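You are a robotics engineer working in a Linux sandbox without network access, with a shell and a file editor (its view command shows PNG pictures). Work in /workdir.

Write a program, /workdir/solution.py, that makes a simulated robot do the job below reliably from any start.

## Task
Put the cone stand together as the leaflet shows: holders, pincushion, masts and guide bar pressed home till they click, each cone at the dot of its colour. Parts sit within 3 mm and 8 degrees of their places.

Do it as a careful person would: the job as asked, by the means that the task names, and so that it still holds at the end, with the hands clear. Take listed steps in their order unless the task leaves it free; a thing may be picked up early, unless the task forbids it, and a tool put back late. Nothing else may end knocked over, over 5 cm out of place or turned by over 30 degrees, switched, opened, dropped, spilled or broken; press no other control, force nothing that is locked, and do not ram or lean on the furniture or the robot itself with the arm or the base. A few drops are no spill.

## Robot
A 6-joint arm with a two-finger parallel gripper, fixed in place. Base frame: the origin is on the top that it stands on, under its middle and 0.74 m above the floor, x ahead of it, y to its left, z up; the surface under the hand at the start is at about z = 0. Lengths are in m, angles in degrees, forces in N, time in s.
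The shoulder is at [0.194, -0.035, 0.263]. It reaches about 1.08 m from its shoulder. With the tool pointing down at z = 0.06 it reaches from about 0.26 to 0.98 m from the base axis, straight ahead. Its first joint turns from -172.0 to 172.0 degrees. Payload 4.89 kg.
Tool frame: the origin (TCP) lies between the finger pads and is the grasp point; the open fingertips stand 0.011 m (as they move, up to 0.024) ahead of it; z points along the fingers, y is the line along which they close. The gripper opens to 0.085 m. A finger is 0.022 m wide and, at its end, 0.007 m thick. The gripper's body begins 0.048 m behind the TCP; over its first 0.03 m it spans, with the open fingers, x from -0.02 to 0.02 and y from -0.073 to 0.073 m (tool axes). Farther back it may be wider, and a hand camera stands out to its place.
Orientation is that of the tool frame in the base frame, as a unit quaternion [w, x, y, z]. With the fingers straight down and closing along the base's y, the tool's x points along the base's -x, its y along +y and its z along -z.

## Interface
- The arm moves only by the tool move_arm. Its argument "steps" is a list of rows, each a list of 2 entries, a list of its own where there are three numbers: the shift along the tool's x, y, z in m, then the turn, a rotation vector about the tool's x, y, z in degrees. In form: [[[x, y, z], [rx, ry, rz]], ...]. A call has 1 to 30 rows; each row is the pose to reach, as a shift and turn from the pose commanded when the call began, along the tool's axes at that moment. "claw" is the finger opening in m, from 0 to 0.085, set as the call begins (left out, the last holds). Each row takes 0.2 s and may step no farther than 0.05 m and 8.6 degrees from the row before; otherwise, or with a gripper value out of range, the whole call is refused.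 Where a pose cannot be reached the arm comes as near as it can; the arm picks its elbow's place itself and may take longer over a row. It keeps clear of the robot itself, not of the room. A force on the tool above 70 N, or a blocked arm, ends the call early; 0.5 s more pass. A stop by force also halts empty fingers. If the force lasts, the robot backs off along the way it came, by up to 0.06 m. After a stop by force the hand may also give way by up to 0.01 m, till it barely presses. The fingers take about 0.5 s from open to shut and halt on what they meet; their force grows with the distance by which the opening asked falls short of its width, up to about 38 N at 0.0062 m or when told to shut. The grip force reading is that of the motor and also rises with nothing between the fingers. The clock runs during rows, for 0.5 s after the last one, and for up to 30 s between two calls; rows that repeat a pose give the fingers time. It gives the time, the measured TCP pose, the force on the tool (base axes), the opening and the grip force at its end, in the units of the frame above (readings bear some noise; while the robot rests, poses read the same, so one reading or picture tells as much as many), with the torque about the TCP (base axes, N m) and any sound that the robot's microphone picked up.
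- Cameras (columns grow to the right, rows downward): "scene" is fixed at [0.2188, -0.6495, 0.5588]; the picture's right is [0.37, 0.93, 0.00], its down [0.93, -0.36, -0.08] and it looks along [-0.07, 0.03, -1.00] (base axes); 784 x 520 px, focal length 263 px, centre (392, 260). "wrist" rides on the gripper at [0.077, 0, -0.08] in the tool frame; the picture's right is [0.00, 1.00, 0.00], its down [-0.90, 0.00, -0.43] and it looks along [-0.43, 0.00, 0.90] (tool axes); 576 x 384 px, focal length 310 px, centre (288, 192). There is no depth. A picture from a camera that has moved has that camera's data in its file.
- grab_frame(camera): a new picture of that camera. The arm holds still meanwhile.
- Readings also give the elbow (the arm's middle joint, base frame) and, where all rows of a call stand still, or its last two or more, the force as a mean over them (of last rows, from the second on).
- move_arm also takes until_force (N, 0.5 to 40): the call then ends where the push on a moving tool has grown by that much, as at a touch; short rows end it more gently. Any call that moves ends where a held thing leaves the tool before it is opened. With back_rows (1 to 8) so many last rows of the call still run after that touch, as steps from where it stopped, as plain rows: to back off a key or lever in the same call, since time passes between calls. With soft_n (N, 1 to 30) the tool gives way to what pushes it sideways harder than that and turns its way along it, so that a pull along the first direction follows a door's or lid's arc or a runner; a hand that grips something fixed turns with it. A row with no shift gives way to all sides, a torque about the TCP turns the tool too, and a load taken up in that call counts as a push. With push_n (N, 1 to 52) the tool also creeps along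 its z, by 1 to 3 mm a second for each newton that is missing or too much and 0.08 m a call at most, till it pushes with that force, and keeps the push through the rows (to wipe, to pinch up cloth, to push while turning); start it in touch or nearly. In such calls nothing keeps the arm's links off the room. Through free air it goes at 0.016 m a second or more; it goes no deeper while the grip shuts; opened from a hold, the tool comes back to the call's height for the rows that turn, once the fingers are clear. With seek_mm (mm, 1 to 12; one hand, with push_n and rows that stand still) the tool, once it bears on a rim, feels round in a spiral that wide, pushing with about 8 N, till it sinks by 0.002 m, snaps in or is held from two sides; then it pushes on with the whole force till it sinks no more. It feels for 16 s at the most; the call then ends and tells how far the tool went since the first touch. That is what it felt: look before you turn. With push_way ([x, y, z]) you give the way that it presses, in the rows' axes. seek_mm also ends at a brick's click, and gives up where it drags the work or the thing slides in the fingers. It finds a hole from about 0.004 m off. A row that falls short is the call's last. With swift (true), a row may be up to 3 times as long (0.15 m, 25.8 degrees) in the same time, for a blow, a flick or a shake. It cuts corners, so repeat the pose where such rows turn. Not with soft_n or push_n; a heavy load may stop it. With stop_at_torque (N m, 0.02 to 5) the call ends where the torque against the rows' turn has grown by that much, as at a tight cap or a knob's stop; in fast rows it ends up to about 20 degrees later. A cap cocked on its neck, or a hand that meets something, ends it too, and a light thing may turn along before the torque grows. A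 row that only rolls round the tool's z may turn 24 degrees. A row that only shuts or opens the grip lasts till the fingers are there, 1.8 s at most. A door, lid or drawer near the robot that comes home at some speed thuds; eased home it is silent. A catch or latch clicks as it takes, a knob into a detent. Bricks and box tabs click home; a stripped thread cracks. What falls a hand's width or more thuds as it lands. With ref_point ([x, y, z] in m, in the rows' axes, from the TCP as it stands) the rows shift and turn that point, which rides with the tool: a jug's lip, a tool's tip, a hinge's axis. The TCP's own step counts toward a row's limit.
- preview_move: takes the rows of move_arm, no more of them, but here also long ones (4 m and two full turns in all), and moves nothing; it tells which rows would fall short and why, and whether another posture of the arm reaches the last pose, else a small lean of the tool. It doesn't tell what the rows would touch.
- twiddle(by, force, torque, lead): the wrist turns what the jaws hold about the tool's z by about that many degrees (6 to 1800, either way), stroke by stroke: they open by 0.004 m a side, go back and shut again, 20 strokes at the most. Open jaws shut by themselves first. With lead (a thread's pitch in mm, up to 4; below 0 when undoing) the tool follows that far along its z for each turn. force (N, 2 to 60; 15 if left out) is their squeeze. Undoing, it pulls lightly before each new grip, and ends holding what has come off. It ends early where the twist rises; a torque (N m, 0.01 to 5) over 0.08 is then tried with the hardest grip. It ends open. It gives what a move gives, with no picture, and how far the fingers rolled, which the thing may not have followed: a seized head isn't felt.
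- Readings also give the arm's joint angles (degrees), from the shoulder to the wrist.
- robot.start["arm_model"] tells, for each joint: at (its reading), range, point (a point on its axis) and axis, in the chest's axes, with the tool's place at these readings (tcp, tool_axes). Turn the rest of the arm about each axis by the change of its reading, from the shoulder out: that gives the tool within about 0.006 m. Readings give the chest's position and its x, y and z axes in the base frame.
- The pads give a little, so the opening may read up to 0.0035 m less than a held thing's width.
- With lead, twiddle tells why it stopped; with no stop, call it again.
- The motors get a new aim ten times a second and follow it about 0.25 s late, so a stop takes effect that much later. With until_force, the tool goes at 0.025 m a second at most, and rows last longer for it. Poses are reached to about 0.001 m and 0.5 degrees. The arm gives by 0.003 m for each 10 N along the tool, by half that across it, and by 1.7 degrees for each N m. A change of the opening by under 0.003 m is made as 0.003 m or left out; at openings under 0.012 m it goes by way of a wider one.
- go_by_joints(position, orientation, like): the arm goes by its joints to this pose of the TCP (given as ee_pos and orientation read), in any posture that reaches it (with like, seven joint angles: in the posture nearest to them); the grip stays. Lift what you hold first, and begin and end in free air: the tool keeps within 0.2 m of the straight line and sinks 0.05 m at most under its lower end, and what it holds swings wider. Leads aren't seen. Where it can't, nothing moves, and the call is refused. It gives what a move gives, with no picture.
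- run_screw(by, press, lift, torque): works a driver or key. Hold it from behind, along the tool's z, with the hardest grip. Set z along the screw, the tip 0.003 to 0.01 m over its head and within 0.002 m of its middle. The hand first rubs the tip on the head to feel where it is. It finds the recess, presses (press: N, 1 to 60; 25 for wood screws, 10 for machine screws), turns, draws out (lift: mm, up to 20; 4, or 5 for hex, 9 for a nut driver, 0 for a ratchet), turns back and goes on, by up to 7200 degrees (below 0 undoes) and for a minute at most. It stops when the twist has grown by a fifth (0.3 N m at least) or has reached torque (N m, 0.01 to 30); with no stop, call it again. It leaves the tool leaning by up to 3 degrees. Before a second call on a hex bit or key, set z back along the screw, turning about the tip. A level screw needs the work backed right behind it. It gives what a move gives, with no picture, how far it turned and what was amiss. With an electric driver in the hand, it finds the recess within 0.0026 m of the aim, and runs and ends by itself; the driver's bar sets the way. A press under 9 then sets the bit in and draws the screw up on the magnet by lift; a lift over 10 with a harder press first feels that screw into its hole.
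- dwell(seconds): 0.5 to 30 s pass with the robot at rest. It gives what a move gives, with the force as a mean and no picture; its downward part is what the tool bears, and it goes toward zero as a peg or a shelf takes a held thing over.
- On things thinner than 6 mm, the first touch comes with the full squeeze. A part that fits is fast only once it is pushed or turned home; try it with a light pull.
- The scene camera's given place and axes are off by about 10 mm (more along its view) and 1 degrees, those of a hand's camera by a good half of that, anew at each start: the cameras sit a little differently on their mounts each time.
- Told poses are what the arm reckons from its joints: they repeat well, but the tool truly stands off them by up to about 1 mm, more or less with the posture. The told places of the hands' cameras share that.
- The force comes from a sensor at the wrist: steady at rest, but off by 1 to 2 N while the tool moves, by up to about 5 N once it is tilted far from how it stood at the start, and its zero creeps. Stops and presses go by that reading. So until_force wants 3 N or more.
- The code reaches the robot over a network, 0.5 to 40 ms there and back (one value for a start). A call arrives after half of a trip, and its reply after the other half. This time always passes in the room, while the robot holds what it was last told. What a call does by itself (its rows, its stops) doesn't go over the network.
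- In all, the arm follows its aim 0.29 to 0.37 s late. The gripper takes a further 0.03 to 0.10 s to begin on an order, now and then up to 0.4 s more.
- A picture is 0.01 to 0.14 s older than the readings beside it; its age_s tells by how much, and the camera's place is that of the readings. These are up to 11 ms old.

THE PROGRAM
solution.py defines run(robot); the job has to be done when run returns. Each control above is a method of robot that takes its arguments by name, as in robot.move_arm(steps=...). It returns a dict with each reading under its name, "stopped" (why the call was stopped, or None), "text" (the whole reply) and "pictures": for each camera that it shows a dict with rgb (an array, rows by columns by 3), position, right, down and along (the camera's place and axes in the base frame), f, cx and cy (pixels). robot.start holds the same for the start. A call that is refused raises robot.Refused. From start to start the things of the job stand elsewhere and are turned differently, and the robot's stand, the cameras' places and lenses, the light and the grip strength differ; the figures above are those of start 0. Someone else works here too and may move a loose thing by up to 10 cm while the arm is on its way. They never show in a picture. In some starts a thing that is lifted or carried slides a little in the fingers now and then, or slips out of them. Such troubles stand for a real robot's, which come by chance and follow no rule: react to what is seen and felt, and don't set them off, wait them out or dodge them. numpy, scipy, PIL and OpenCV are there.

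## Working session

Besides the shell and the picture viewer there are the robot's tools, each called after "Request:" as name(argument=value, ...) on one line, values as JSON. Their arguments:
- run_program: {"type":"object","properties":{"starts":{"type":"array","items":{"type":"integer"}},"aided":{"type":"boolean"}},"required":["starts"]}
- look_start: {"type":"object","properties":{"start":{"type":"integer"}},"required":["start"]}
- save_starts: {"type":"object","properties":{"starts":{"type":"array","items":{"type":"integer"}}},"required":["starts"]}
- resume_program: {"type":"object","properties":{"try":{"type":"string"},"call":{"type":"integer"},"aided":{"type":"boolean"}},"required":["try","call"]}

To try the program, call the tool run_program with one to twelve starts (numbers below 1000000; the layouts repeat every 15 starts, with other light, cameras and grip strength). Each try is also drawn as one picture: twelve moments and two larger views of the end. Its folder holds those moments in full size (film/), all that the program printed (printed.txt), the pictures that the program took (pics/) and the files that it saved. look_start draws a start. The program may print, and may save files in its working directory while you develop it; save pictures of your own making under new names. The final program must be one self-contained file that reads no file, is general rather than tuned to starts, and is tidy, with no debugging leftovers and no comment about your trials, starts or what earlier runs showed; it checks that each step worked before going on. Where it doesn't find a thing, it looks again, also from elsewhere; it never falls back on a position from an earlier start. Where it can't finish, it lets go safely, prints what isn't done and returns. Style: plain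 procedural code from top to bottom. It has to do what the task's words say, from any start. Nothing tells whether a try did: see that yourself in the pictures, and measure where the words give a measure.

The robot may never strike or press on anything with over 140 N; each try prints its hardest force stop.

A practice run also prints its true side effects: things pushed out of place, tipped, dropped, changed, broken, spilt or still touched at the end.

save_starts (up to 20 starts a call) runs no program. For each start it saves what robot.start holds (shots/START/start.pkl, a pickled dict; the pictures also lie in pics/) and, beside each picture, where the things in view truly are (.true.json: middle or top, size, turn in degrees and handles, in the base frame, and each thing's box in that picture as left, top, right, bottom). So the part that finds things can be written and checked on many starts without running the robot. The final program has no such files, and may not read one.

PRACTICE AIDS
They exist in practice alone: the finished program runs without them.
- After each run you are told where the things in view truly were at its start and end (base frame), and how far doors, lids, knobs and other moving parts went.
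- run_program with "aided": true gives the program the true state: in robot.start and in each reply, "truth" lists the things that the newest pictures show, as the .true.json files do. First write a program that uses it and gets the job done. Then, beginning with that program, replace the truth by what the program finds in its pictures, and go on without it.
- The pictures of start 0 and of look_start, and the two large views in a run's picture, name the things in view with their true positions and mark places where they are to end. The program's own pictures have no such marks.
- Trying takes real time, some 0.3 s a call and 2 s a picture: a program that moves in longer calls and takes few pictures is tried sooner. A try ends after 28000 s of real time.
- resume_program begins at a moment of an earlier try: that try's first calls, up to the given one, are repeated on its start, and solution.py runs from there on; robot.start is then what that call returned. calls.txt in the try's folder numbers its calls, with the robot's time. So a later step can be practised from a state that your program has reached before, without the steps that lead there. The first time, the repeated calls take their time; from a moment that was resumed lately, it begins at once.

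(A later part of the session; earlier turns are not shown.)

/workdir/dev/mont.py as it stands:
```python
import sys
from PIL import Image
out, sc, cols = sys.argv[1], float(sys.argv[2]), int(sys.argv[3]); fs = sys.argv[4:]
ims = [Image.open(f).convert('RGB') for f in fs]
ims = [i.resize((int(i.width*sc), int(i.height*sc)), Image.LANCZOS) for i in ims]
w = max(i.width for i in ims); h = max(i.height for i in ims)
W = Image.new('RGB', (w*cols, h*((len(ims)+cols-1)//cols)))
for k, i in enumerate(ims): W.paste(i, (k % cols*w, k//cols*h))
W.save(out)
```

```bash
cd /workdir/dev; cat m6_plan.py m7_handle.py m8_job.py dbg.py
```

```text
# ---------------------------------------------------------------- choosing grips and places

# Where a part may be gripped, the best first: a point of it, how the fingers are turned from closing along its y, and its width there.
GRIPS = {'holder': [((0, 0, 0.022), ('z', 0), 0.033)],
         'cone': [((0, 0, 0.058), ('z', 0), 0.047), ((0, 0, 0.042), ('z', 0), 0.05), ((0, 0, 0.074), ('z', 0), 0.044)],
         'pincushion': [((0, 0, 0.012), ('z', 0), 0.038)],
         'lower mast': [((0, 0, 0.065), ('z', 0), 0.018), ((0, 0, 0.065), ('z', 90), 0.024)],
         'upper mast': [((0, 0, 0.05), ('z', 0), 0.015), ((0, 0, 0.05), ('z', 90), 0.021)],
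         'guide bar': [((0, 0, 0.015), ('z', 0), 0.0175)]
         + [((x, 0, 0.015), ('x', roll), 0.0145) for roll in (0, 30, -30) for x in (0.069, 0.088)]
         + [((x, 0, 0.015), ('x', 90), 0.0055) for x in (0.069, -0.069)]}
# How far above its seat a part first meets its pin or hole, and how far the hand may lean while it puts the part in.
ENTRY = {'holder': PIN_TOP - PLATE_TOP, 'cone': PIN_TOP - PLATE_TOP, 'pincushion': 0.01, 'lower mast': 0.013, 'upper mast': 0.013, 'guide bar': 0.013}
LEAN = {'holder': 21, 'cone': 21, 'pincushion': 61, 'lower mast': 76, 'upper mast': 76, 'guide bar': 76}
APPROACH, LIFT, HOVER = 0.07, 0.017, 0.012
TIGHT, ROOMY = 0.004, 0.012     # the least gap around the hand, and the gap that is sought


def twins(shape, T):
    """The poses in which a part looks just as it does at T."""
    spins = heading(T[2, :2]) + np.arange(0, 360, 15) if is_round(shape) else np.array([0, 180])
    return T @ pose([0, 0, 0], turn('z', spins))


def seats(part):
    """The free seats of a part, in the base's frame."""
    if part['shape'] == 'holder':
        taken = [thing['seat'][0, 3] for thing in S['things'] if thing['shape'] == 'holder' and 'seat' in thing]
        places = [(x, PIN_Y, PLATE_TOP) for x in PIN_X if x not in taken]
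    elif part['shape'] == 'cone':
        places = [(PIN_X[S['dots'].index(part['colour'])], PIN_Y, PLATE_TOP)]
    elif part['shape'] == 'pincushion':
        places = [ROUND_SEAT]
    else:
        places = [SLOT_SEAT + UP * {'lower mast': 0, 'upper mast': 0.085, 'guide bar': 0.155}[part['shape']]]
    return np.concatenate([twins(part['shape'], pose(place)) for place in places])


def spare_places(part, near):
    """Poses in which a part could be left for a while, and how little each is liked."""
    shape = part['shape']
    spots = grid(*S['table box'], 0.02).reshape(-1, 3)
    free = np.min([inside_table(spots) - 0.02] + [distance_to(thing, spots + 0.01 * UP) for thing in others(part)], 0)
    reach = np.linalg.norm(spots, axis=1)
    merit = np.minimum(free, 0.13) - 0.3 * np.abs(reach - reach.clip(0.5, 0.72)) - 0.04 * np.linalg.norm(spots - near, axis=1)
    merit += S['rng'].uniform(0, 0.005, len(spots))
    poses = []
    for _ in range(2):
        spot = spots[merit.argmax()]
        merit -= np.linalg.norm(spots - spot, axis=1) < 0.08
        poses += [shifted(resting(shape, turn('z', yaw) @ turn('x', a) @ turn('y', b) @ turn('z', flip)), spot)
                  for a, b in STEADY[shape] for yaw in range(0, 360, 30) for flip in (0, 180)]
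    if shape == 'guide bar' and all('seat' in thing for thing in S['things'] if thing['shape'] == 'cone'):
        # laid across two cones it stays upright, with its tenon hanging between them and its hub free to be gripped
        poses += [T for x in np.convolve(PIN_X, [0.5, 0.5], 'valid') for T in twins(shape, named('base')['T'] @ pose([x, PIN_Y, PLATE_TOP + 0.086]))]
    poses = np.array(poses)
    tilts = np.array([tilt_of(T) for T in poses])
    dislike = tilts / 15 + 10 * (tilts > 5) * (shape == 'guide bar')
    if is_round(shape):     # one that is left lying has to be taken next by a hand that leans toward its top
        leaning = turn('z', heading(poses[:, :2, 2].T)) @ turn('y', 40) @ DOWN
        for flip in (0, 180):
            T = pose(placed_points(poses, bounds(shape)[1][None])[:, 0] + 0.03 * UP, leaning @ turn('z', flip))
            dislike += np.minimum(awkwardness(T, part, 0.04, 0.06, 0.02, 80), 4) * (tilts > 60)
    return poses, dislike


@functools.cache
def grip_poses(shape, point, twist, width, opening):
    """Tool poses, in a part's frame, for one of its grips from all sides; and how little each is liked."""
    balls, itself = hand_balls(opening), dict(shape=shape, T=np.eye(4))
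    poses, dislike = [], []
    for pitch, flip, depth in itertools.product(range(0, 181, 10), (0, 180), (0.01, 0.0055, 0.002)):
        G = backed(pose(point, turn(*twist) @ turn('y', pitch) @ DOWN @ turn('z', flip)), fingertip(width) - depth)
        if (distance_to(itself, apply(G, balls[:, :3])) - balls[:, 3]).min() > 0.002:
            poses.append(G)
            dislike.append((0.01 - depth) * 100)
    return np.reshape(poses, (-1, 4, 4)), np.array(dislike)


def awkwardness(T, part, width, opening, rise, lean):
    """How awkward it is to take or leave a part with the tool at these poses; infinite where it cannot be done."""
    stack, T = T.shape[:-2], T.reshape(-1, 4, 4)
    tilt = np.degrees(np.arccos((-T[:, 2, 2]).clip(-1, 1)))
    gap = np.where((tilt < lean) & in_reach(T, 2), ROOMY, -1.)
    checks = [(T, opening), (T, width), (shifted(T, rise * UP), width)] + [(backed(T, APPROACH * share), opening) for share in (1, 0.3, 0.6)]
    for poses, fingers in checks:
        good = gap > TIGHT
        gap[good] = np.minimum(gap[good], clearance(poses[good], fingers, [part]))
    cost = 3 * (ROOMY - gap) / ROOMY + (tilt / 50) ** 2 + tilt / 100 + 0.5 * ~in_reach(T, 12) + 0.2 * effort(T)
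    return np.where(gap > TIGHT, cost, np.inf).reshape(stack)


def best_grip(part, grips, goals, dislike, rise, lean):
    """The best way to take a part so that it can be left at one of the goals: its pose, the tool's pose on it, the width and the opening."""
    shape, least, best = part['shape'], np.inf, None
    same = twins(shape, part['T'])
    for (rank, (point, twist, width)), play in itertools.product(enumerate(grips), (0.008, 0.0045)):
        handicap = 0.4 * np.sqrt(rank) + 20 * abs(point[0]) + (play < 0.008)
        if handicap > least:
            continue
        opening = width + 2 * play
        G, cost = grip_poses(shape, point, twist, width, opening)
        taking = awkwardness(same[:, None] @ G, part, width, opening, LIFT, 80) + 1.5 * np.abs((same[:, None] @ G)[..., 2, 1])
        taking += S['rng'].uniform(0, 0.01 + 0.4 * part['failures'], taking.shape)
        cost = cost + handicap + taking.min(0)
        for k in np.flatnonzero(np.isfinite(cost))[np.argsort(cost[np.isfinite(cost)])]:
            if cost[k] + np.min(dislike) > least:
                break
            total = cost[k] + (awkwardness(goals @ G[k], part, width, width + 0.01, rise, lean) + dislike).min()
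            if total < least:
                least, best = total, (same[taking[:, k].argmin()], G[k], width, opening)
    return best


def best_goal(part, goals, dislike, rise, lean):
    """Which of the goals suits the held part best."""
    cost = awkwardness(goals @ inverse(part['grip']), part, S['width'], S['width'] + 0.01, rise, lean) + dislike
    if not np.isfinite(cost.min()):
        raise Trouble(f"the {part['name']} cannot be left anywhere as it is held")
    return cost.argmin()


# ---------------------------------------------------------------- handling the parts

def set_fingers(opening):
    if abs(S['width'] - opening) > 0.002:
        stay(1, claw=opening)


def take(part, T, G, width, opening):
    """Pick a part up, which lies at T, with the tool at G on it."""
    part['T'] = T
    set_fingers(opening)
    travel(backed(T @ G, APPROACH))
    before, view = middle(part), look()
    fit(part, [view], (5, 3, 2), [2, 2, 0.5, 0.5, 0.5, 1])
    moved = support(part, [view]) < 0.25 or np.linalg.norm(middle(part) - before) > 0.0025
    part['T'] = T
    if moved and np.linalg.norm(part.get('doubted', UP) - before) > 0.003:
        part['doubted'] = before
        raise Trouble(f"the {part['name']} is not where it was")
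    if feel(T @ G, 6) > 0.003:
        glide(backed(T @ G, APPROACH))
        raise Trouble(f"the fingers met something on their way to the {part['name']}")
    stay(1, claw=0)
    if not 0.75 * width - 0.0025 < S['width'] < width + 0.005:
        let_go(opening)
        raise Trouble(f"the fingers missed the {part['name']}")
    part['grip'], part['T'], S['held'] = inverse(G), None, part
    on_base = distance_to(named('base'), T[:3, 3]) < 0.005
    glide(shifted(S['at'], UP * (ENTRY[part['shape']] + 0.01 if on_base else LIFT)))


def let_go(opening):
    """Open the fingers and draw them back."""
    if S['held']:
        S['held']['T'], S['held'] = S['at'] @ S['held']['grip'], None
    stay(1, claw=min(opening, OPEN))
    glide(backed(S['at'], APPROACH))


def check_grip(view):
    """Measure how the held part sits in the fingers; it may have slid."""
    part, tool = S['held'], view['tool']
    view = dict(view, clear=clear_of_fingers(view, S['width']), maps={})
    slides = [(0, 0, 0)] + list(itertools.product((-0.007, 0, 0.007), (0, 0.007, 0.014), (-15, 0, 15)))
    best = (0, part['grip'])
    for k, (x, z, pitch) in enumerate(slides):
        part['T'] = tool @ pose([x, 0, z], turn('y', pitch)) @ part['grip']
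        fit(part, [view], (9, 6, 3, 2), [3, 0.5, 3, 2, 5, 1], tool[:3, :3])
        best = max(best, (support(part, [view]) - 0.05 * (k > 0), inverse(tool) @ part['T']), key=lambda pair: pair[0])
        if best[0] > 0.55:
            break
    part['T'] = None
    if best[0] > 0.25:
        part['grip'] = best[1]


def base_stayed(view):
    """Whether a view shows the base where it is thought to be; if so its place is brought up to date."""
    base = named('base')
    before = base['T']
    fit(base, [view], (5, 3, 2), [1.5, 1.5, 0.1, 0.01, 0.01, 0.3], wanted=['marks'])
    sure, off = edges(view, base, 3, ('solids', 'marks'))[3:]
    if (sure * np.exp(-(off / 2) ** 2)).sum() < 0.25 * len(sure):
        base['T'] = before
        return False
    move_with_base()
    return True


def height_over(T):
    return S['at'][2, 3] - T[2, 3]


def snapped(since):
    return S['sounds'][since:][-1:] == ['snap']


def push_home(home, most, since):
    """Push down ever harder, till a snap is heard or the tool has got past its home pose."""
    force = 10
    while not snapped(since) and force <= most and height_over(home) > -0.003:
        before = S['at']
        stay(3, push_n=force, push_way=(-S['at'][2, :3]).tolist())
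        force += 7 * (height_over(before) > -0.002)


def press(part):
    """Press a part that stands in its seat home with the fingertips."""
    shape, since = part['shape'], len(S['sounds'])
    opening = 0.012 if shape == 'holder' else 0       # a holder's pin comes up between the fingers
    top = apply(part['T'], UP * bounds(shape)[0][:, 2].max())
    rise = ENTRY[shape] + HOVER
    T = backed(pose(top, twins(shape, part['T'])[:, :3, :3] @ DOWN), fingertip(opening))
    home = T[awkwardness(shifted(T, HOVER * UP), part, opening, opening, rise, 10).argmin()]
    set_fingers(opening)
    travel(shifted(home, rise * UP))
    feel(shifted(home, -0.001 * UP), 4)
    push_home(home, 52, since)
    glide(shifted(S['at'], (rise + 0.03 - height_over(home)) * UP))


def line_up(part):
    """Carry the held part over a seat and set it right by the camera. Gives the seat and the tool's pose with the part home."""
    base, rise, free = named('base'), ENTRY[part['shape']] + HOVER, seats(part)
    for sure in (False, False, True):
        seat = free[best_goal(part, base['T'] @ free, 0, rise, LEAN[part['shape']] + 15)]
        travel(shifted(base['T'] @ seat @ inverse(part['grip']), (rise + 0.015) * UP))
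        view, before = look(), base['T']
        check_grip(view)
        if base_stayed(view) or sure:
            break
        measure_base(survey(middle(base), 0.25, 5))
        if np.abs(base['T'] - before).max() < 0.003:
            break
    home = min(twins(part['shape'], base['T'] @ seat) @ inverse(part['grip']), key=lambda T: np.abs(T - S['at'])[:3, :3].sum())
    travel(shifted(home, (rise - 0.005) * UP))
    return seat, home


def put_in(part):
    """Put the held part in its seat, and push it home unless it is a cone."""
    shape, rim = part['shape'], ENTRY[part['shape']] - 0.003
    for _ in range(3):
        seat, home = line_up(part)
        since = len(S['sounds'])
        feel(home, 4)
        if height_over(home) > rim and shape != 'cone':
            stay(3, push_n=8, seek_mm=5, push_way=(-S['at'][2, :3]).tolist())
        if snapped(since) or height_over(home) < (0.004 if shape == 'cone' else rim):
            break
        glide(shifted(S['at'], (ENTRY[shape] + HOVER - height_over(home)) * UP))
    else:
        raise Trouble(f"the {part['name']} does not go into its seat")
    if shape != 'cone':
        push_home(home, 52 if shape == 'holder' else 24 if angle(home[:3, 2], -UP) < 25 else 10, since)
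    let_go(S['width'] + 0.012)
    part['seat'] = seat
    move_with_base()
    for _ in range(2):
        if shape != 'cone' and not snapped(since):
            press(part)
    if not (in_place(part, [look()]) or in_place(part, views_of(part)) if shape == 'cone' else snapped(since)):
        del part['seat']
        raise Trouble(f"the {part['name']} is not home")


def in_place(part, views):
    """Whether the views show a part in its seat."""
    seat = part['T']
    fit(part, views, (6, 4, 2), [3, 3, 3, 2, 2, 2])
    good = support(part, views) > 0.25 and np.linalg.norm(part['T'][:3, 3] - seat[:3, 3]) < 0.003 and angle(part['T'][:3, 2], UP) < 5
    part['T'] = seat
    return good


def put_down(part, goals, dislike):
    """Leave the held part in one of these poses on the mat."""
    goal = goals[best_goal(part, goals, dislike, 0.03, 100)]
    travel(shifted(goal @ inverse(part['grip']), 0.04 * UP))
    check_grip(look())
    T = goal @ inverse(part['grip'])
    travel(shifted(T, 0.012 * UP))
    feel(shifted(T, -0.004 * UP), 3, 0.002)
    let_go(S['width'] + 0.016)


# ---------------------------------------------------------------- the job

def begin(robot):
    S.clear()
    S.update(robot=robot, held=None, sounds=[], calibrated=False, rng=np.random.default_rng(1))
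    note(robot.start)
    S['mount'] = S['told mount'] = inverse(S['at']) @ camera_pose(robot.start['pictures']['wrist'])
    S['first view'] = as_view(robot.start['pictures']['wrist'], OPEN)
    kinds = [dict(name=name, shape=name) for name in ('robot stand', 'leaflet', 'base')] + [dict(name='board', shape='cone board')] * 2
    kinds += [dict(name=f'{colour} cone', shape='cone', colour=colour) for colour in CONE_COLOURS]
    kinds += [dict(name=name, shape=name) for name in ['pincushion', 'lower mast', 'upper mast'] + ['holder'] * 4 + ['guide bar']]
    S['things'] = [dict(kind, T=None, failures=0) for kind in kinds]
    named('robot stand')['T'] = np.eye(4)


def move_aside(part):
    """Take a part to a free spot, and turn it as near to upright as the arm can. Tells whether there was a way to."""
    goals, dislike = spare_places(part, middle(part))
    grip = best_grip(part, GRIPS[part['shape']], goals, dislike, 0.03, 95 if part['shape'] == 'guide bar' else 72)
    if grip:
        take(part, *grip)
        put_down(part, goals, dislike)
    return bool(grip)


def advance(part):
    """Bring a loose part a step nearer to its seat: put it in, or set it up for a better grip, or make room around it."""
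    shape = part['shape']
    study(part)
    centred = [grip for grip in GRIPS[shape] if grip[0][0] == 0]
    grip = best_grip(part, centred, named('base')['T'] @ seats(part), 0, ENTRY[shape] + HOVER, LEAN[shape])
    if grip:
        take(part, *grip)
        put_in(part)
    elif not move_aside(part):
        near = [thing for thing in loose_parts() if thing is not part and thing['T'] is not None]
        for neighbour in sorted(near, key=lambda thing: distance_to(thing, middle(part)))[:2]:
            if distance_to(neighbour, middle(part)) < 0.12:
                study(neighbour)
                if move_aside(neighbour):
                    return
        raise Trouble(f"there is no way to grip the {part['name']}")


def free_hand():
    """After trouble: put down what is still held, or note where it fell."""
    part = S['held']
    if not part:
        return
    part['seen'] = S['at'][:3, 3] * [1, 1, 0]
    try:
        stay(1)
        put_down(part, *spare_places(part, part['seen']))
    except Trouble:
        if S['held'] and S['width'] > EMPTY:
            lowest = apply(S['at'], load_points())[:, 2].min()
            feel(shifted(S['at'], -lowest * UP), 4)
            let_go(S['width'] + 0.016)
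        S['held'] = None


def assemble():
    """Put the loose parts in, in the leaflet's order."""
    for shape in PARTS:
        for _ in range(30):
            waiting = [part for part in loose_parts() if part['shape'] == shape]
            if not waiting:
                break
            part = min(waiting, key=lambda part: (part['T'] is None, part['failures'], part['T'] is not None and tilt_of(part['T']) > 5))
            if part['failures'] > 6:
                return
            try:
                advance(part)
            except Trouble as trouble:
                print(f'Trying again: {trouble}.')
                part['failures'] += 1
                free_hand()
        else:
            return


def stand_clear():
    """Lift the hand well away from everything."""
    for height in (0.3, 0.2, 0.1, 0.05):
        if visit(shifted(S['at'], UP * height)):
            break


def run(robot):
    begin(robot)
    try:
        learn_table(as_view(robot.start['pictures']['scene']))
        assemble()
        stand_clear()
    except Trouble as trouble:
        print(f'Giving up: {trouble}.')
    left = [part['name'] for part in loose_parts()]
    print(f"Not done: {', '.join(left)}." if left else 'The cone stand is put together.')


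# ======================= DEBUG WRAPPER (practice only)
import pickle, time as _time, sys as _sys
np.set_printoptions(suppress=True, linewidth=220, precision=4)
_log = open('log.txt', 'w', buffering=1); _st = open('states.pkl', 'wb'); _D = dict(call=0, truth=[], t=0, depth=0)
def L(*a): print('%4d %5.0f ' % (_D['call'], _D['t']) + '  ' * _D['depth'], *a, file=_log)
def _tname(t): return {'holder': 'cone holder', 'cone': t.get('colour', '') + ' overlock', 'base': 'stand base'}.get(t['shape'], t['shape'])
def _cmp(t, T=None):
    T = t['T'] if T is None else T
    if T is None: return 'T=None'
    m = apply(T, bounds(t['shape'])[1]); s = 'at %s tilt %.0f' % (np.round(m, 3), tilt_of(T))
    c = [u for u in _D['truth'] if _tname(t) in u['name']]
    if not c: return s
    u = min(c, key=lambda u: np.linalg.norm(m - u['centre']))
    s += ' err %s tilt %.1f/%d' % (np.round((m - u['centre']) * 1000, 1), tilt_of(T), u['tilt'])
    if not is_round(t['shape']): s += ' yaw %.1f' % ((heading(T[:3, 0]) - u['yaw'] + 90) % 180 - 90)
    return s
class _Spy:
    def __init__(s, r): s.r = r; s.start = r.start; s.Refused = r.Refused
    def __getattr__(s, name):
        def call(**k):
            r = getattr(s.r, name)(**k); _D['call'] += 1; _D['t'] = r.get('time_s', _D['t'])
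            if name == 'grab_frame':
                _D['truth'] = r.get('truth') or []
                pickle.dump(dict(call=_D['call'], mount=S['mount'], told=S['told mount'], width=S['width'], mat=S.get('mat'), table=(S.get('table'), S.get('table box')), things=S['things'], held=S['held'], truth=_D['truth'], cal=S['calibrated'],
                                 where=[f.f_code.co_name for f in _frames()], pic={k: v for k, v in r['pictures']['wrist'].items() if k != 'rgb'}), _st); _st.flush()
            else:
                o = {a: (np.round(b, 3).tolist() if a == 'push_way' else round(b, 4)) for a, b in k.items() if a != 'steps'}
                extra = [l[:150] for l in r['text'].split('\n') if l.startswith(('heard', 'out of', 'the tool went', 'stopped'))]
                if o or extra: L('.', o, np.round(r['ee_pos'], 4), 'F', np.round(r['wrist_force'], 1), 'w', r['grip_width'], *[e.replace('the force on the tool changed by as much as was asked', 'touch').split('; the commanded')[0] for e in extra])
            return r
        return call
def _frames():
    f = _sys._getframe()
    while f:
        if not f.f_code.co_name.startswith(('_', 'call', 'wrapped', '<')): yield f
        f = f.f_back
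def _wrap(name, pre=None, post=None):
    f = globals()[name]
    def wrapped(*a, **k):
        if pre: L(name, pre(*a))
        _D['depth'] += 1
        try: r = f(*a, **k)
        except Trouble as e:
            if not hasattr(e, 'told'): e.told = 1; L('TROUBLE in', name, e)
            raise
        finally: _D['depth'] -= 1
        if post: L(name, '->', post(r, *a))
        return r
    globals()[name] = wrapped
_nm = lambda p, *a: p['name']
_tl = lambda T: round(angle(T[:3, 2], -UP))
_wrap('advance', lambda p: '==== %s (failures %d)' % (p['name'], p['failures']))
_wrap('study', None, lambda r, p: p['name'] + ' ' + _cmp(p))
_wrap('survey', lambda *a: str(a))
_wrap('measure_base', None, lambda r, v: _cmp(named('base')) + ' marks %.2f' % support(named('base'), r, ['marks']) + ' mount %s' % ((S['mount'] - S['told mount'])[:3, 3] * 1000))
_wrap('learn_table', None, lambda r, v: str(S['dots']) + ''.join('\n            %-12s %s' % (t['name'], _cmp(t).split(' err')[0]) for t in S['things'][1:]))
_wrap('take', lambda p, T, G, w, o: '%s tool tilt %d at %s open %.3f gap %.1f q %s' % (p['name'], _tl(T @ G), np.round(apply(G, UP * fingertip(w)) * 1000), o, 1000 * clearance(T @ G, o, [p])[0], np.round(joints(T @ G))))
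_wrap('put_in', _nm, lambda r, p: 'done')
_wrap('put_down', _nm, lambda r, p, *a: _cmp(p).split(' err')[0])
_wrap('press', _nm)
_wrap('line_up', None, lambda r, p: 'home %s tilt %d' % (r[1][:3, 3], _tl(r[1])))
_wrap('in_place', None, lambda r, p, v: '%s %s support %.2f' % (p['name'], r, support(p, v)) + ' ' + _cmp(p))
_wrap('base_stayed', None, lambda r, v: '%s %s' % (r, _cmp(named('base'))) + ' xy %s' % (named('base')['T'][:2, 3] * 1000))
_wrap('free_hand', lambda: '')
_check_grip = check_grip
def check_grip(view):
    p = S['held']; g = p['grip']; _check_grip(view); d = p['grip'] @ inverse(g); c = bounds(p['shape'])[1]
    v = dict(view, clear=clear_of_fingers(view, S['width']), maps={})
    L('check_grip shift', np.round((apply(p['grip'], c) - apply(g, c)) * 1000, 1), 'turn', np.round(np.degrees(to_rotvec(d[:3, :3])), 1), 'support %.2f' % support(dict(p, T=view['tool'] @ p['grip']), [v]), _cmp(p, view['tool'] @ p['grip']))
_run = run
def run(robot):
    t0 = _time.process_time()
    _run(_Spy(robot))
    print('calls', _D['call'], 'robot time', _D['t'], 'cpu %.0f' % (_time.process_time() - t0))
```

```bash
cd /workdir/runs/012_start2; ls; sed -E "s/np.int64//; s/, 'push_way': [^}]*//; s/ +/ /g" log.txt | grep -v "claw': 0.085" | awk '$1>=405 && $1<=470' | cut -c1-220; ls pics | awk -F_ '$1>=415 && $1<=465' | grep png | tr '\n' ' '
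```

```text
calls.txt
film
film.png
log.txt
pics
printed.txt
solution.py
states.pkl
 406 827 study -> upper mast at [ 0.24 -0.138 0.047] tilt 0 err [ 0.4 0.2 -0.7] tilt 0.0/0 yaw -0.0
 406 827 take upper mast tool tilt 20 at [-3. 0. 41.] open 0.031 gap 48.6 q [-55. 1. 154. 142. 105. -48.]
 407 831 . {'claw': 0.031} [ 0.2507 -0.1643 0.1448] F [-1. 1.5 -0.7] w 0.0313
 410 838 . {'until_force': 6} [ 0.2451 -0.1383 0.0822] F [-1.1 1.3 0.8] w 0.0313
 411 838 . {'claw': 0} [ 0.2451 -0.1383 0.0823] F [-0.4 1.3 1.2] w 0.0149
 412 840 put_in upper mast
 414 845 check_grip shift [ 0.6 -0.1 0. ] turn [-0.3 -0.3 -0.1] support 0.46 at [ 0.344 -0.444 0.19 ] tilt 1 err [-0.3 0.4 -0.4] tilt 0.7/0 yaw 0.5
 414 845 base_stayed -> True at [ 0.313 -0.48 0.044] tilt 0 err [ 0.8 -0.2 1.7] tilt 0.0/0 yaw 0.4 xy [ 312.7659 -480.1822]
 415 847 line_up -> home [ 0.3479 -0.4466 0.186 ] tilt 20
 416 849 . {'until_force': 4} [ 0.348 -0.4466 0.1874] F [-1.1 1.3 0.4] w 0.0149 stopped in row 5: touch
 417 850 . {'push_n': 10} [ 0.3481 -0.447 0.1872] F [-2.1 2.9 10. ] w 0.0149
 418 851 . {'push_n': (17)} [ 0.3476 -0.4467 0.1864] F [-3.4 2.7 14.1] w 0.0149 heard: snap
 419 852 . {'claw': 0.0269} [ 0.3475 -0.4465 0.1864] F [-1.3 0.5 -0.4] w 0.0267
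 420 854 put_in -> done
 420 854 advance ==== guide bar (failures 0)
 426 867 study -> guide bar at [ 0.16 -0.191 0.023] tilt 0 err [ 0.2 -0.4 -0.9] tilt 0.0/0 yaw 0.0
 426 867 take guide bar tool tilt 10 at [68. 0. 10.] open 0.030 gap 16.2 q [-98. 10. 153. 153. 91. -3.]
 427 872 . {'claw': 0.0305} [ 0.1929 -0.2364 0.1612] F [-0.7 2.3 -0.1] w 0.0304
 430 882 . {'until_force': 6} [ 0.154 -0.2639 0.0521] F [-0.6 1.4 -0.5] w 0.0304
 431 883 . {'claw': 0} [ 0.154 -0.2638 0.052 ] F [0.1 1.5 0.3] w 0.0139
 432 884 put_down guide bar
 434 895 check_grip shift [ 0.4 -0. 3. ] turn [-0.1 -2.4 0.2] support 0.58 at [ 0.245 -0.454 0.149] tilt 2 err [ 0.3 -0.7 0.3] tilt 2.3/3 yaw 0.3
 436 898 . {'until_force': 3} [ 0.1885 -0.4059 0.1531] F [0.5 0.8 0.7] w 0.0139 stopped in row 3: touch
 437 898 . {'claw': 0.0299} [ 0.1887 -0.4057 0.153 ] F [0.2 1.4 0. ] w 0.0295 heard: thud
 438 900 put_down -> at [ 0.246 -0.453 0.125] tilt 0
 438 900 advance ==== guide bar (failures 0)
 444 912 TROUBLE in study the guide bar has been moved
 444 912 free_hand 
 444 912 advance ==== guide bar (failures 1)
 448 923 study -> guide bar at [ 0.204 -0.526 0.008] tilt 87 err [-0.3 -1.1 -1.1] tilt 86.8/90 yaw 0.4
 448 923 take guide bar tool tilt 11 at [-69. 2. 15.] open 0.021 gap 7.8 q [-88. 39. 113. 162. 89. -25.]
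 449 928 . {'claw': 0.0215} [ 0.162 -0.5639 0.1467] F [ 0.7 1.6 -0.6] w 0.0217
 452 936 . {'until_force': 6} [ 0.2263 -0.5879 0.0301] F [0.5 1.5 1.6] w 0.0217
 453 937 . {'claw': 0} [ 0.2264 -0.5879 0.0301] F [0.9 1.7 1.7] w 0.0059
 454 938 put_down guide bar
 457 950 check_grip shift [0. 0. 0.] turn [ 0. -0. -0.] support 0.12 at [ 0.352 -0.542 0.151] tilt 0 err [-0.3 -0.8 0. ] tilt 0.4/1 yaw -1.9
 459 953 . {'until_force': 3} [ 0.2878 -0.517 0.1358] F [-0.3 -0.9 -3.1] w 0.0059 stopped in row 3: touch
 460 954 . {'claw': 0.0219} [ 0.2875 -0.5163 0.1358] F [ 1. -0.2 -2.2] w 0.022
 461 956 put_down -> at [ 0.352 -0.542 0.126] tilt 0
 461 956 advance ==== guide bar (failures 1)
 467 970 survey (array([ 0.352 , -0.5419, 0.1257]), 0.16, 4)
419_wrist.png 424_wrist.png 428_wrist.png 431_wrist.png 434_wrist.png 439_wrist.png 450_wrist.png 453_wrist.png 456_wrist.png 461_wrist.png 
```

```bash
cd /workdir/runs/012_start2; sed -n 425,462p calls.txt | cut -c1-260; ls pics | grep png | awk -F_ '$1>=415' | tr '\n' ' '; cd /workdir/dev; python3 mont.py /workdir/tmp/a.png 1.3 2 ../runs/012_start2/pics/{428,431,453,456}_wrist.png
```

```text
425 866.9 s move_arm
426 866.9 s grab_frame
427 871.7 s move_arm
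428 878.3 s move_arm
429 878.3 s grab_frame
430 882.0 s move_arm
431 883.0 s move_arm
432 884.2 s move_arm
433 894.9 s move_arm
434 894.9 s grab_frame
435 896.4 s move_arm
436 897.5 s move_arm
437 898.5 s move_arm
438 900.5 s move_arm
439 901.7 s move_arm
440 904.1 s move_arm
441 904.1 s grab_frame
442 907.9 s move_arm
443 911.7 s move_arm
444 911.7 s grab_frame
445 918.1 s move_arm
446 918.1 s grab_frame
447 922.7 s move_arm
448 922.7 s grab_frame
449 927.7 s move_arm
450 932.5 s move_arm
451 932.5 s grab_frame
452 936.1 s move_arm
453 937.2 s move_arm
454 938.4 s move_arm
455 944.6 s move_arm
456 950.0 s move_arm
457 950.0 s grab_frame
458 952.3 s move_arm
459 953.4 s move_arm
460 954.4 s move_arm
461 956.4 s move_arm
462 957.6 s move_arm
419_wrist.png 424_wrist.png 428_wrist.png 431_wrist.png 434_wrist.png 439_wrist.png 450_wrist.png 453_wrist.png 456_wrist.png 461_wrist.png 470_wrist.png 474_wrist.png 477_wrist.png 482_wrist.png 489_wrist.png 493_wrist.png 495_wrist.png 497_wrist.png 500_wrist.png 506_wrist.png 514_wrist.png 517_wrist.png 519_wrist.png 521_wrist.png 523_wrist.png 526_wrist.png 528_wrist.png 530_wrist.png 532_wrist.png 534_wrist.png 537_wrist.png 539_wrist.png 541_wrist.png 543_wrist.png 545_wrist.png 547_wrist.png 550_wrist.png 552_wrist.png 554_wrist.png 556_wrist.png 558_wrist.png 560_wrist.png 562_wrist.png 565_wrist.png 567_wrist.png 569_wrist.png 571_wrist.png 573_wrist.png 575_wrist.png 578_wrist.png 580_wrist.png 582_wrist.png 584_wrist.png 586_wrist.png 588_wrist.png 591_wrist.png 593_wrist.png 595_wrist.png 597_wrist.png 599_wrist.png 602_wrist.png 604_wrist.png 606_wrist.png 608_wrist.png 610_wrist.png 612_wrist.png 614_wrist.png 616_wrist.png 619_wrist.png 621_wrist.png 623_wrist.png 625_wrist.png 627_wrist.png 629_wrist.png 631_wrist.png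 633_wrist.png 635_wrist.png 637_wrist.png 639_wrist.png 641_wrist.png 644_wrist.png 647_wrist.png 649_wrist.png 651_wrist.png 653_wrist.png 655_wrist.png 657_wrist.png 659_wrist.png 661_wrist.png 663_wrist.png 665_wrist.png 667_wrist.png 669_wrist.png 671_wrist.png 673_wrist.png 675_wrist.png 678_wrist.png 680_wrist.png 682_wrist.png 684_wrist.png 686_wrist.png 688_wrist.png 690_wrist.png 692_wrist.png 694_wrist.png 696_wrist.png 698_wrist.png 701_wrist.png 703_wrist.png 705_wrist.png 707_wrist.png 710_wrist.png 712_wrist.png 714_wrist.png 717_wrist.png 719_wrist.png 721_wrist.png 723_wrist.png 725_wrist.png 
```

View /workdir/tmp/a.png

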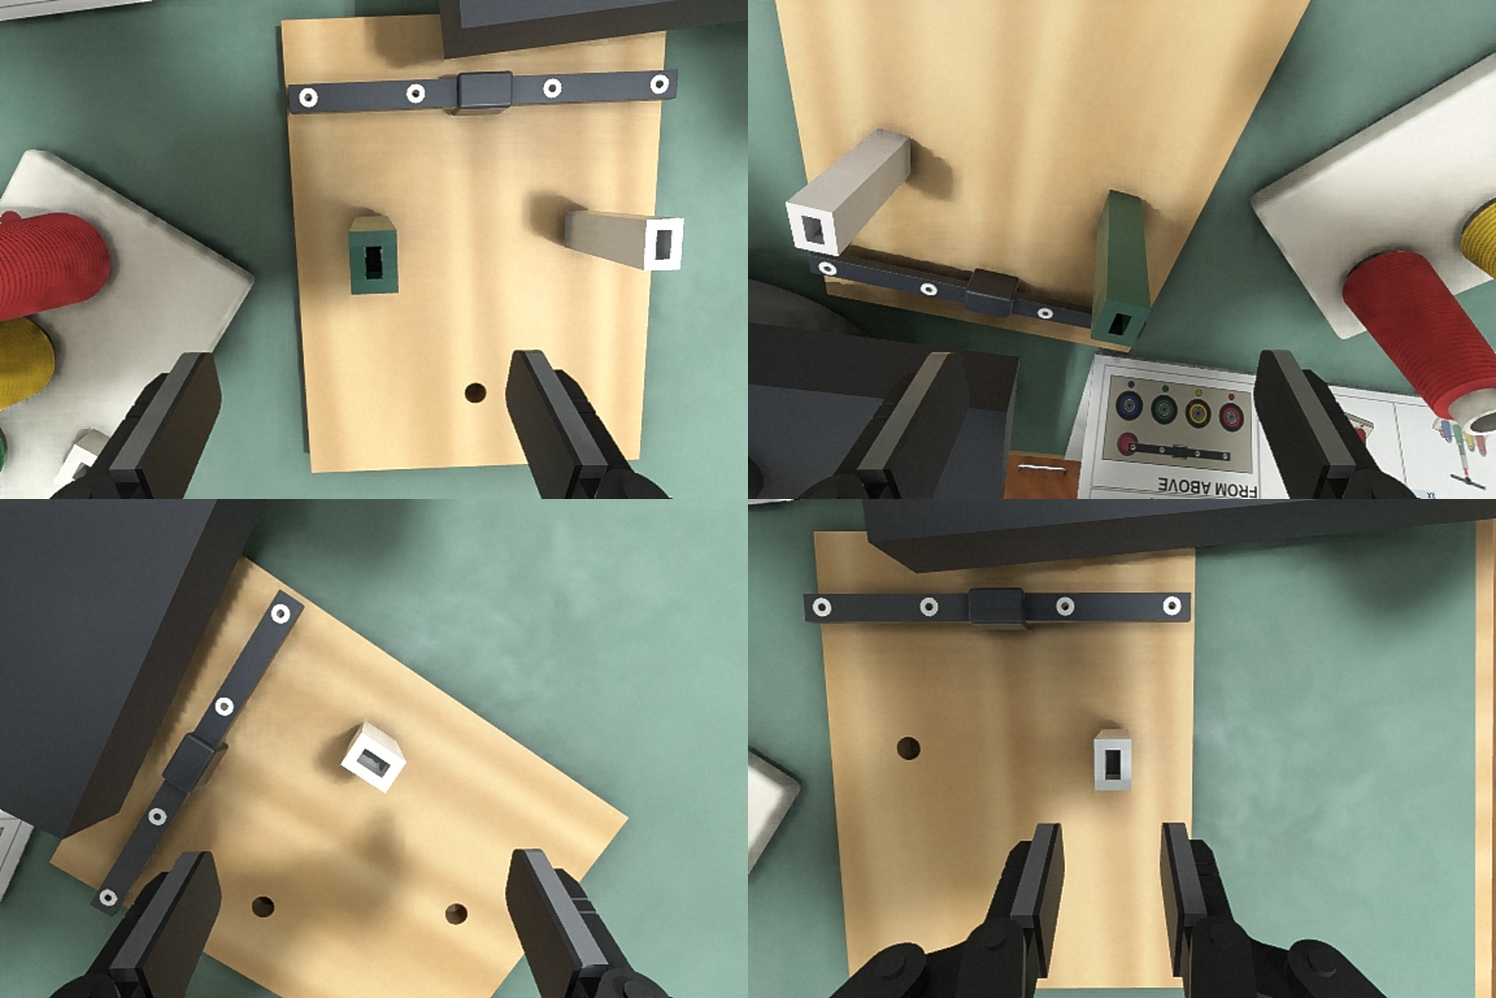

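```bash
cd /workdir/runs/012_start2; python3 - <<'E'
import glob,re
calls=[int(l.split()[0]) for l in open('calls.txt') if 'grab_frame' in l]
pics=sorted(glob.glob('pics/*_wrist.png'),key=lambda s:int(re.findall(r'\d+',s)[0]))
print(len(calls),len(pics),pics[:3])
off=len(pics)-len(calls)
print([(c,pics[i+off]) for i,c in enumerate(calls) if 425<c<470])
E
```

```text
210 211 ['pics/000_wrist.png', 'pics/002_wrist.png', 'pics/005_wrist.png']
[(426, 'pics/474_wrist.png'), (429, 'pics/477_wrist.png'), (434, 'pics/482_wrist.png'), (441, 'pics/489_wrist.png'), (444, 'pics/493_wrist.png'), (446, 'pics/495_wrist.png'), (448, 'pics/497_wrist.png'), (451, 'pics/500_wrist.png'), (457, 'pics/506_wrist.png'), (464, 'pics/514_wrist.png'), (467, 'pics/517_wrist.png'), (469, 'pics/519_wrist.png')]
```

```bash
cd /workdir/dev; python3 mont.py /workdir/tmp/a.png 1.3 2 ../runs/012_start2/pics/{474,477,482,489,506,514}_wrist.png
```

```text
(no output)
```

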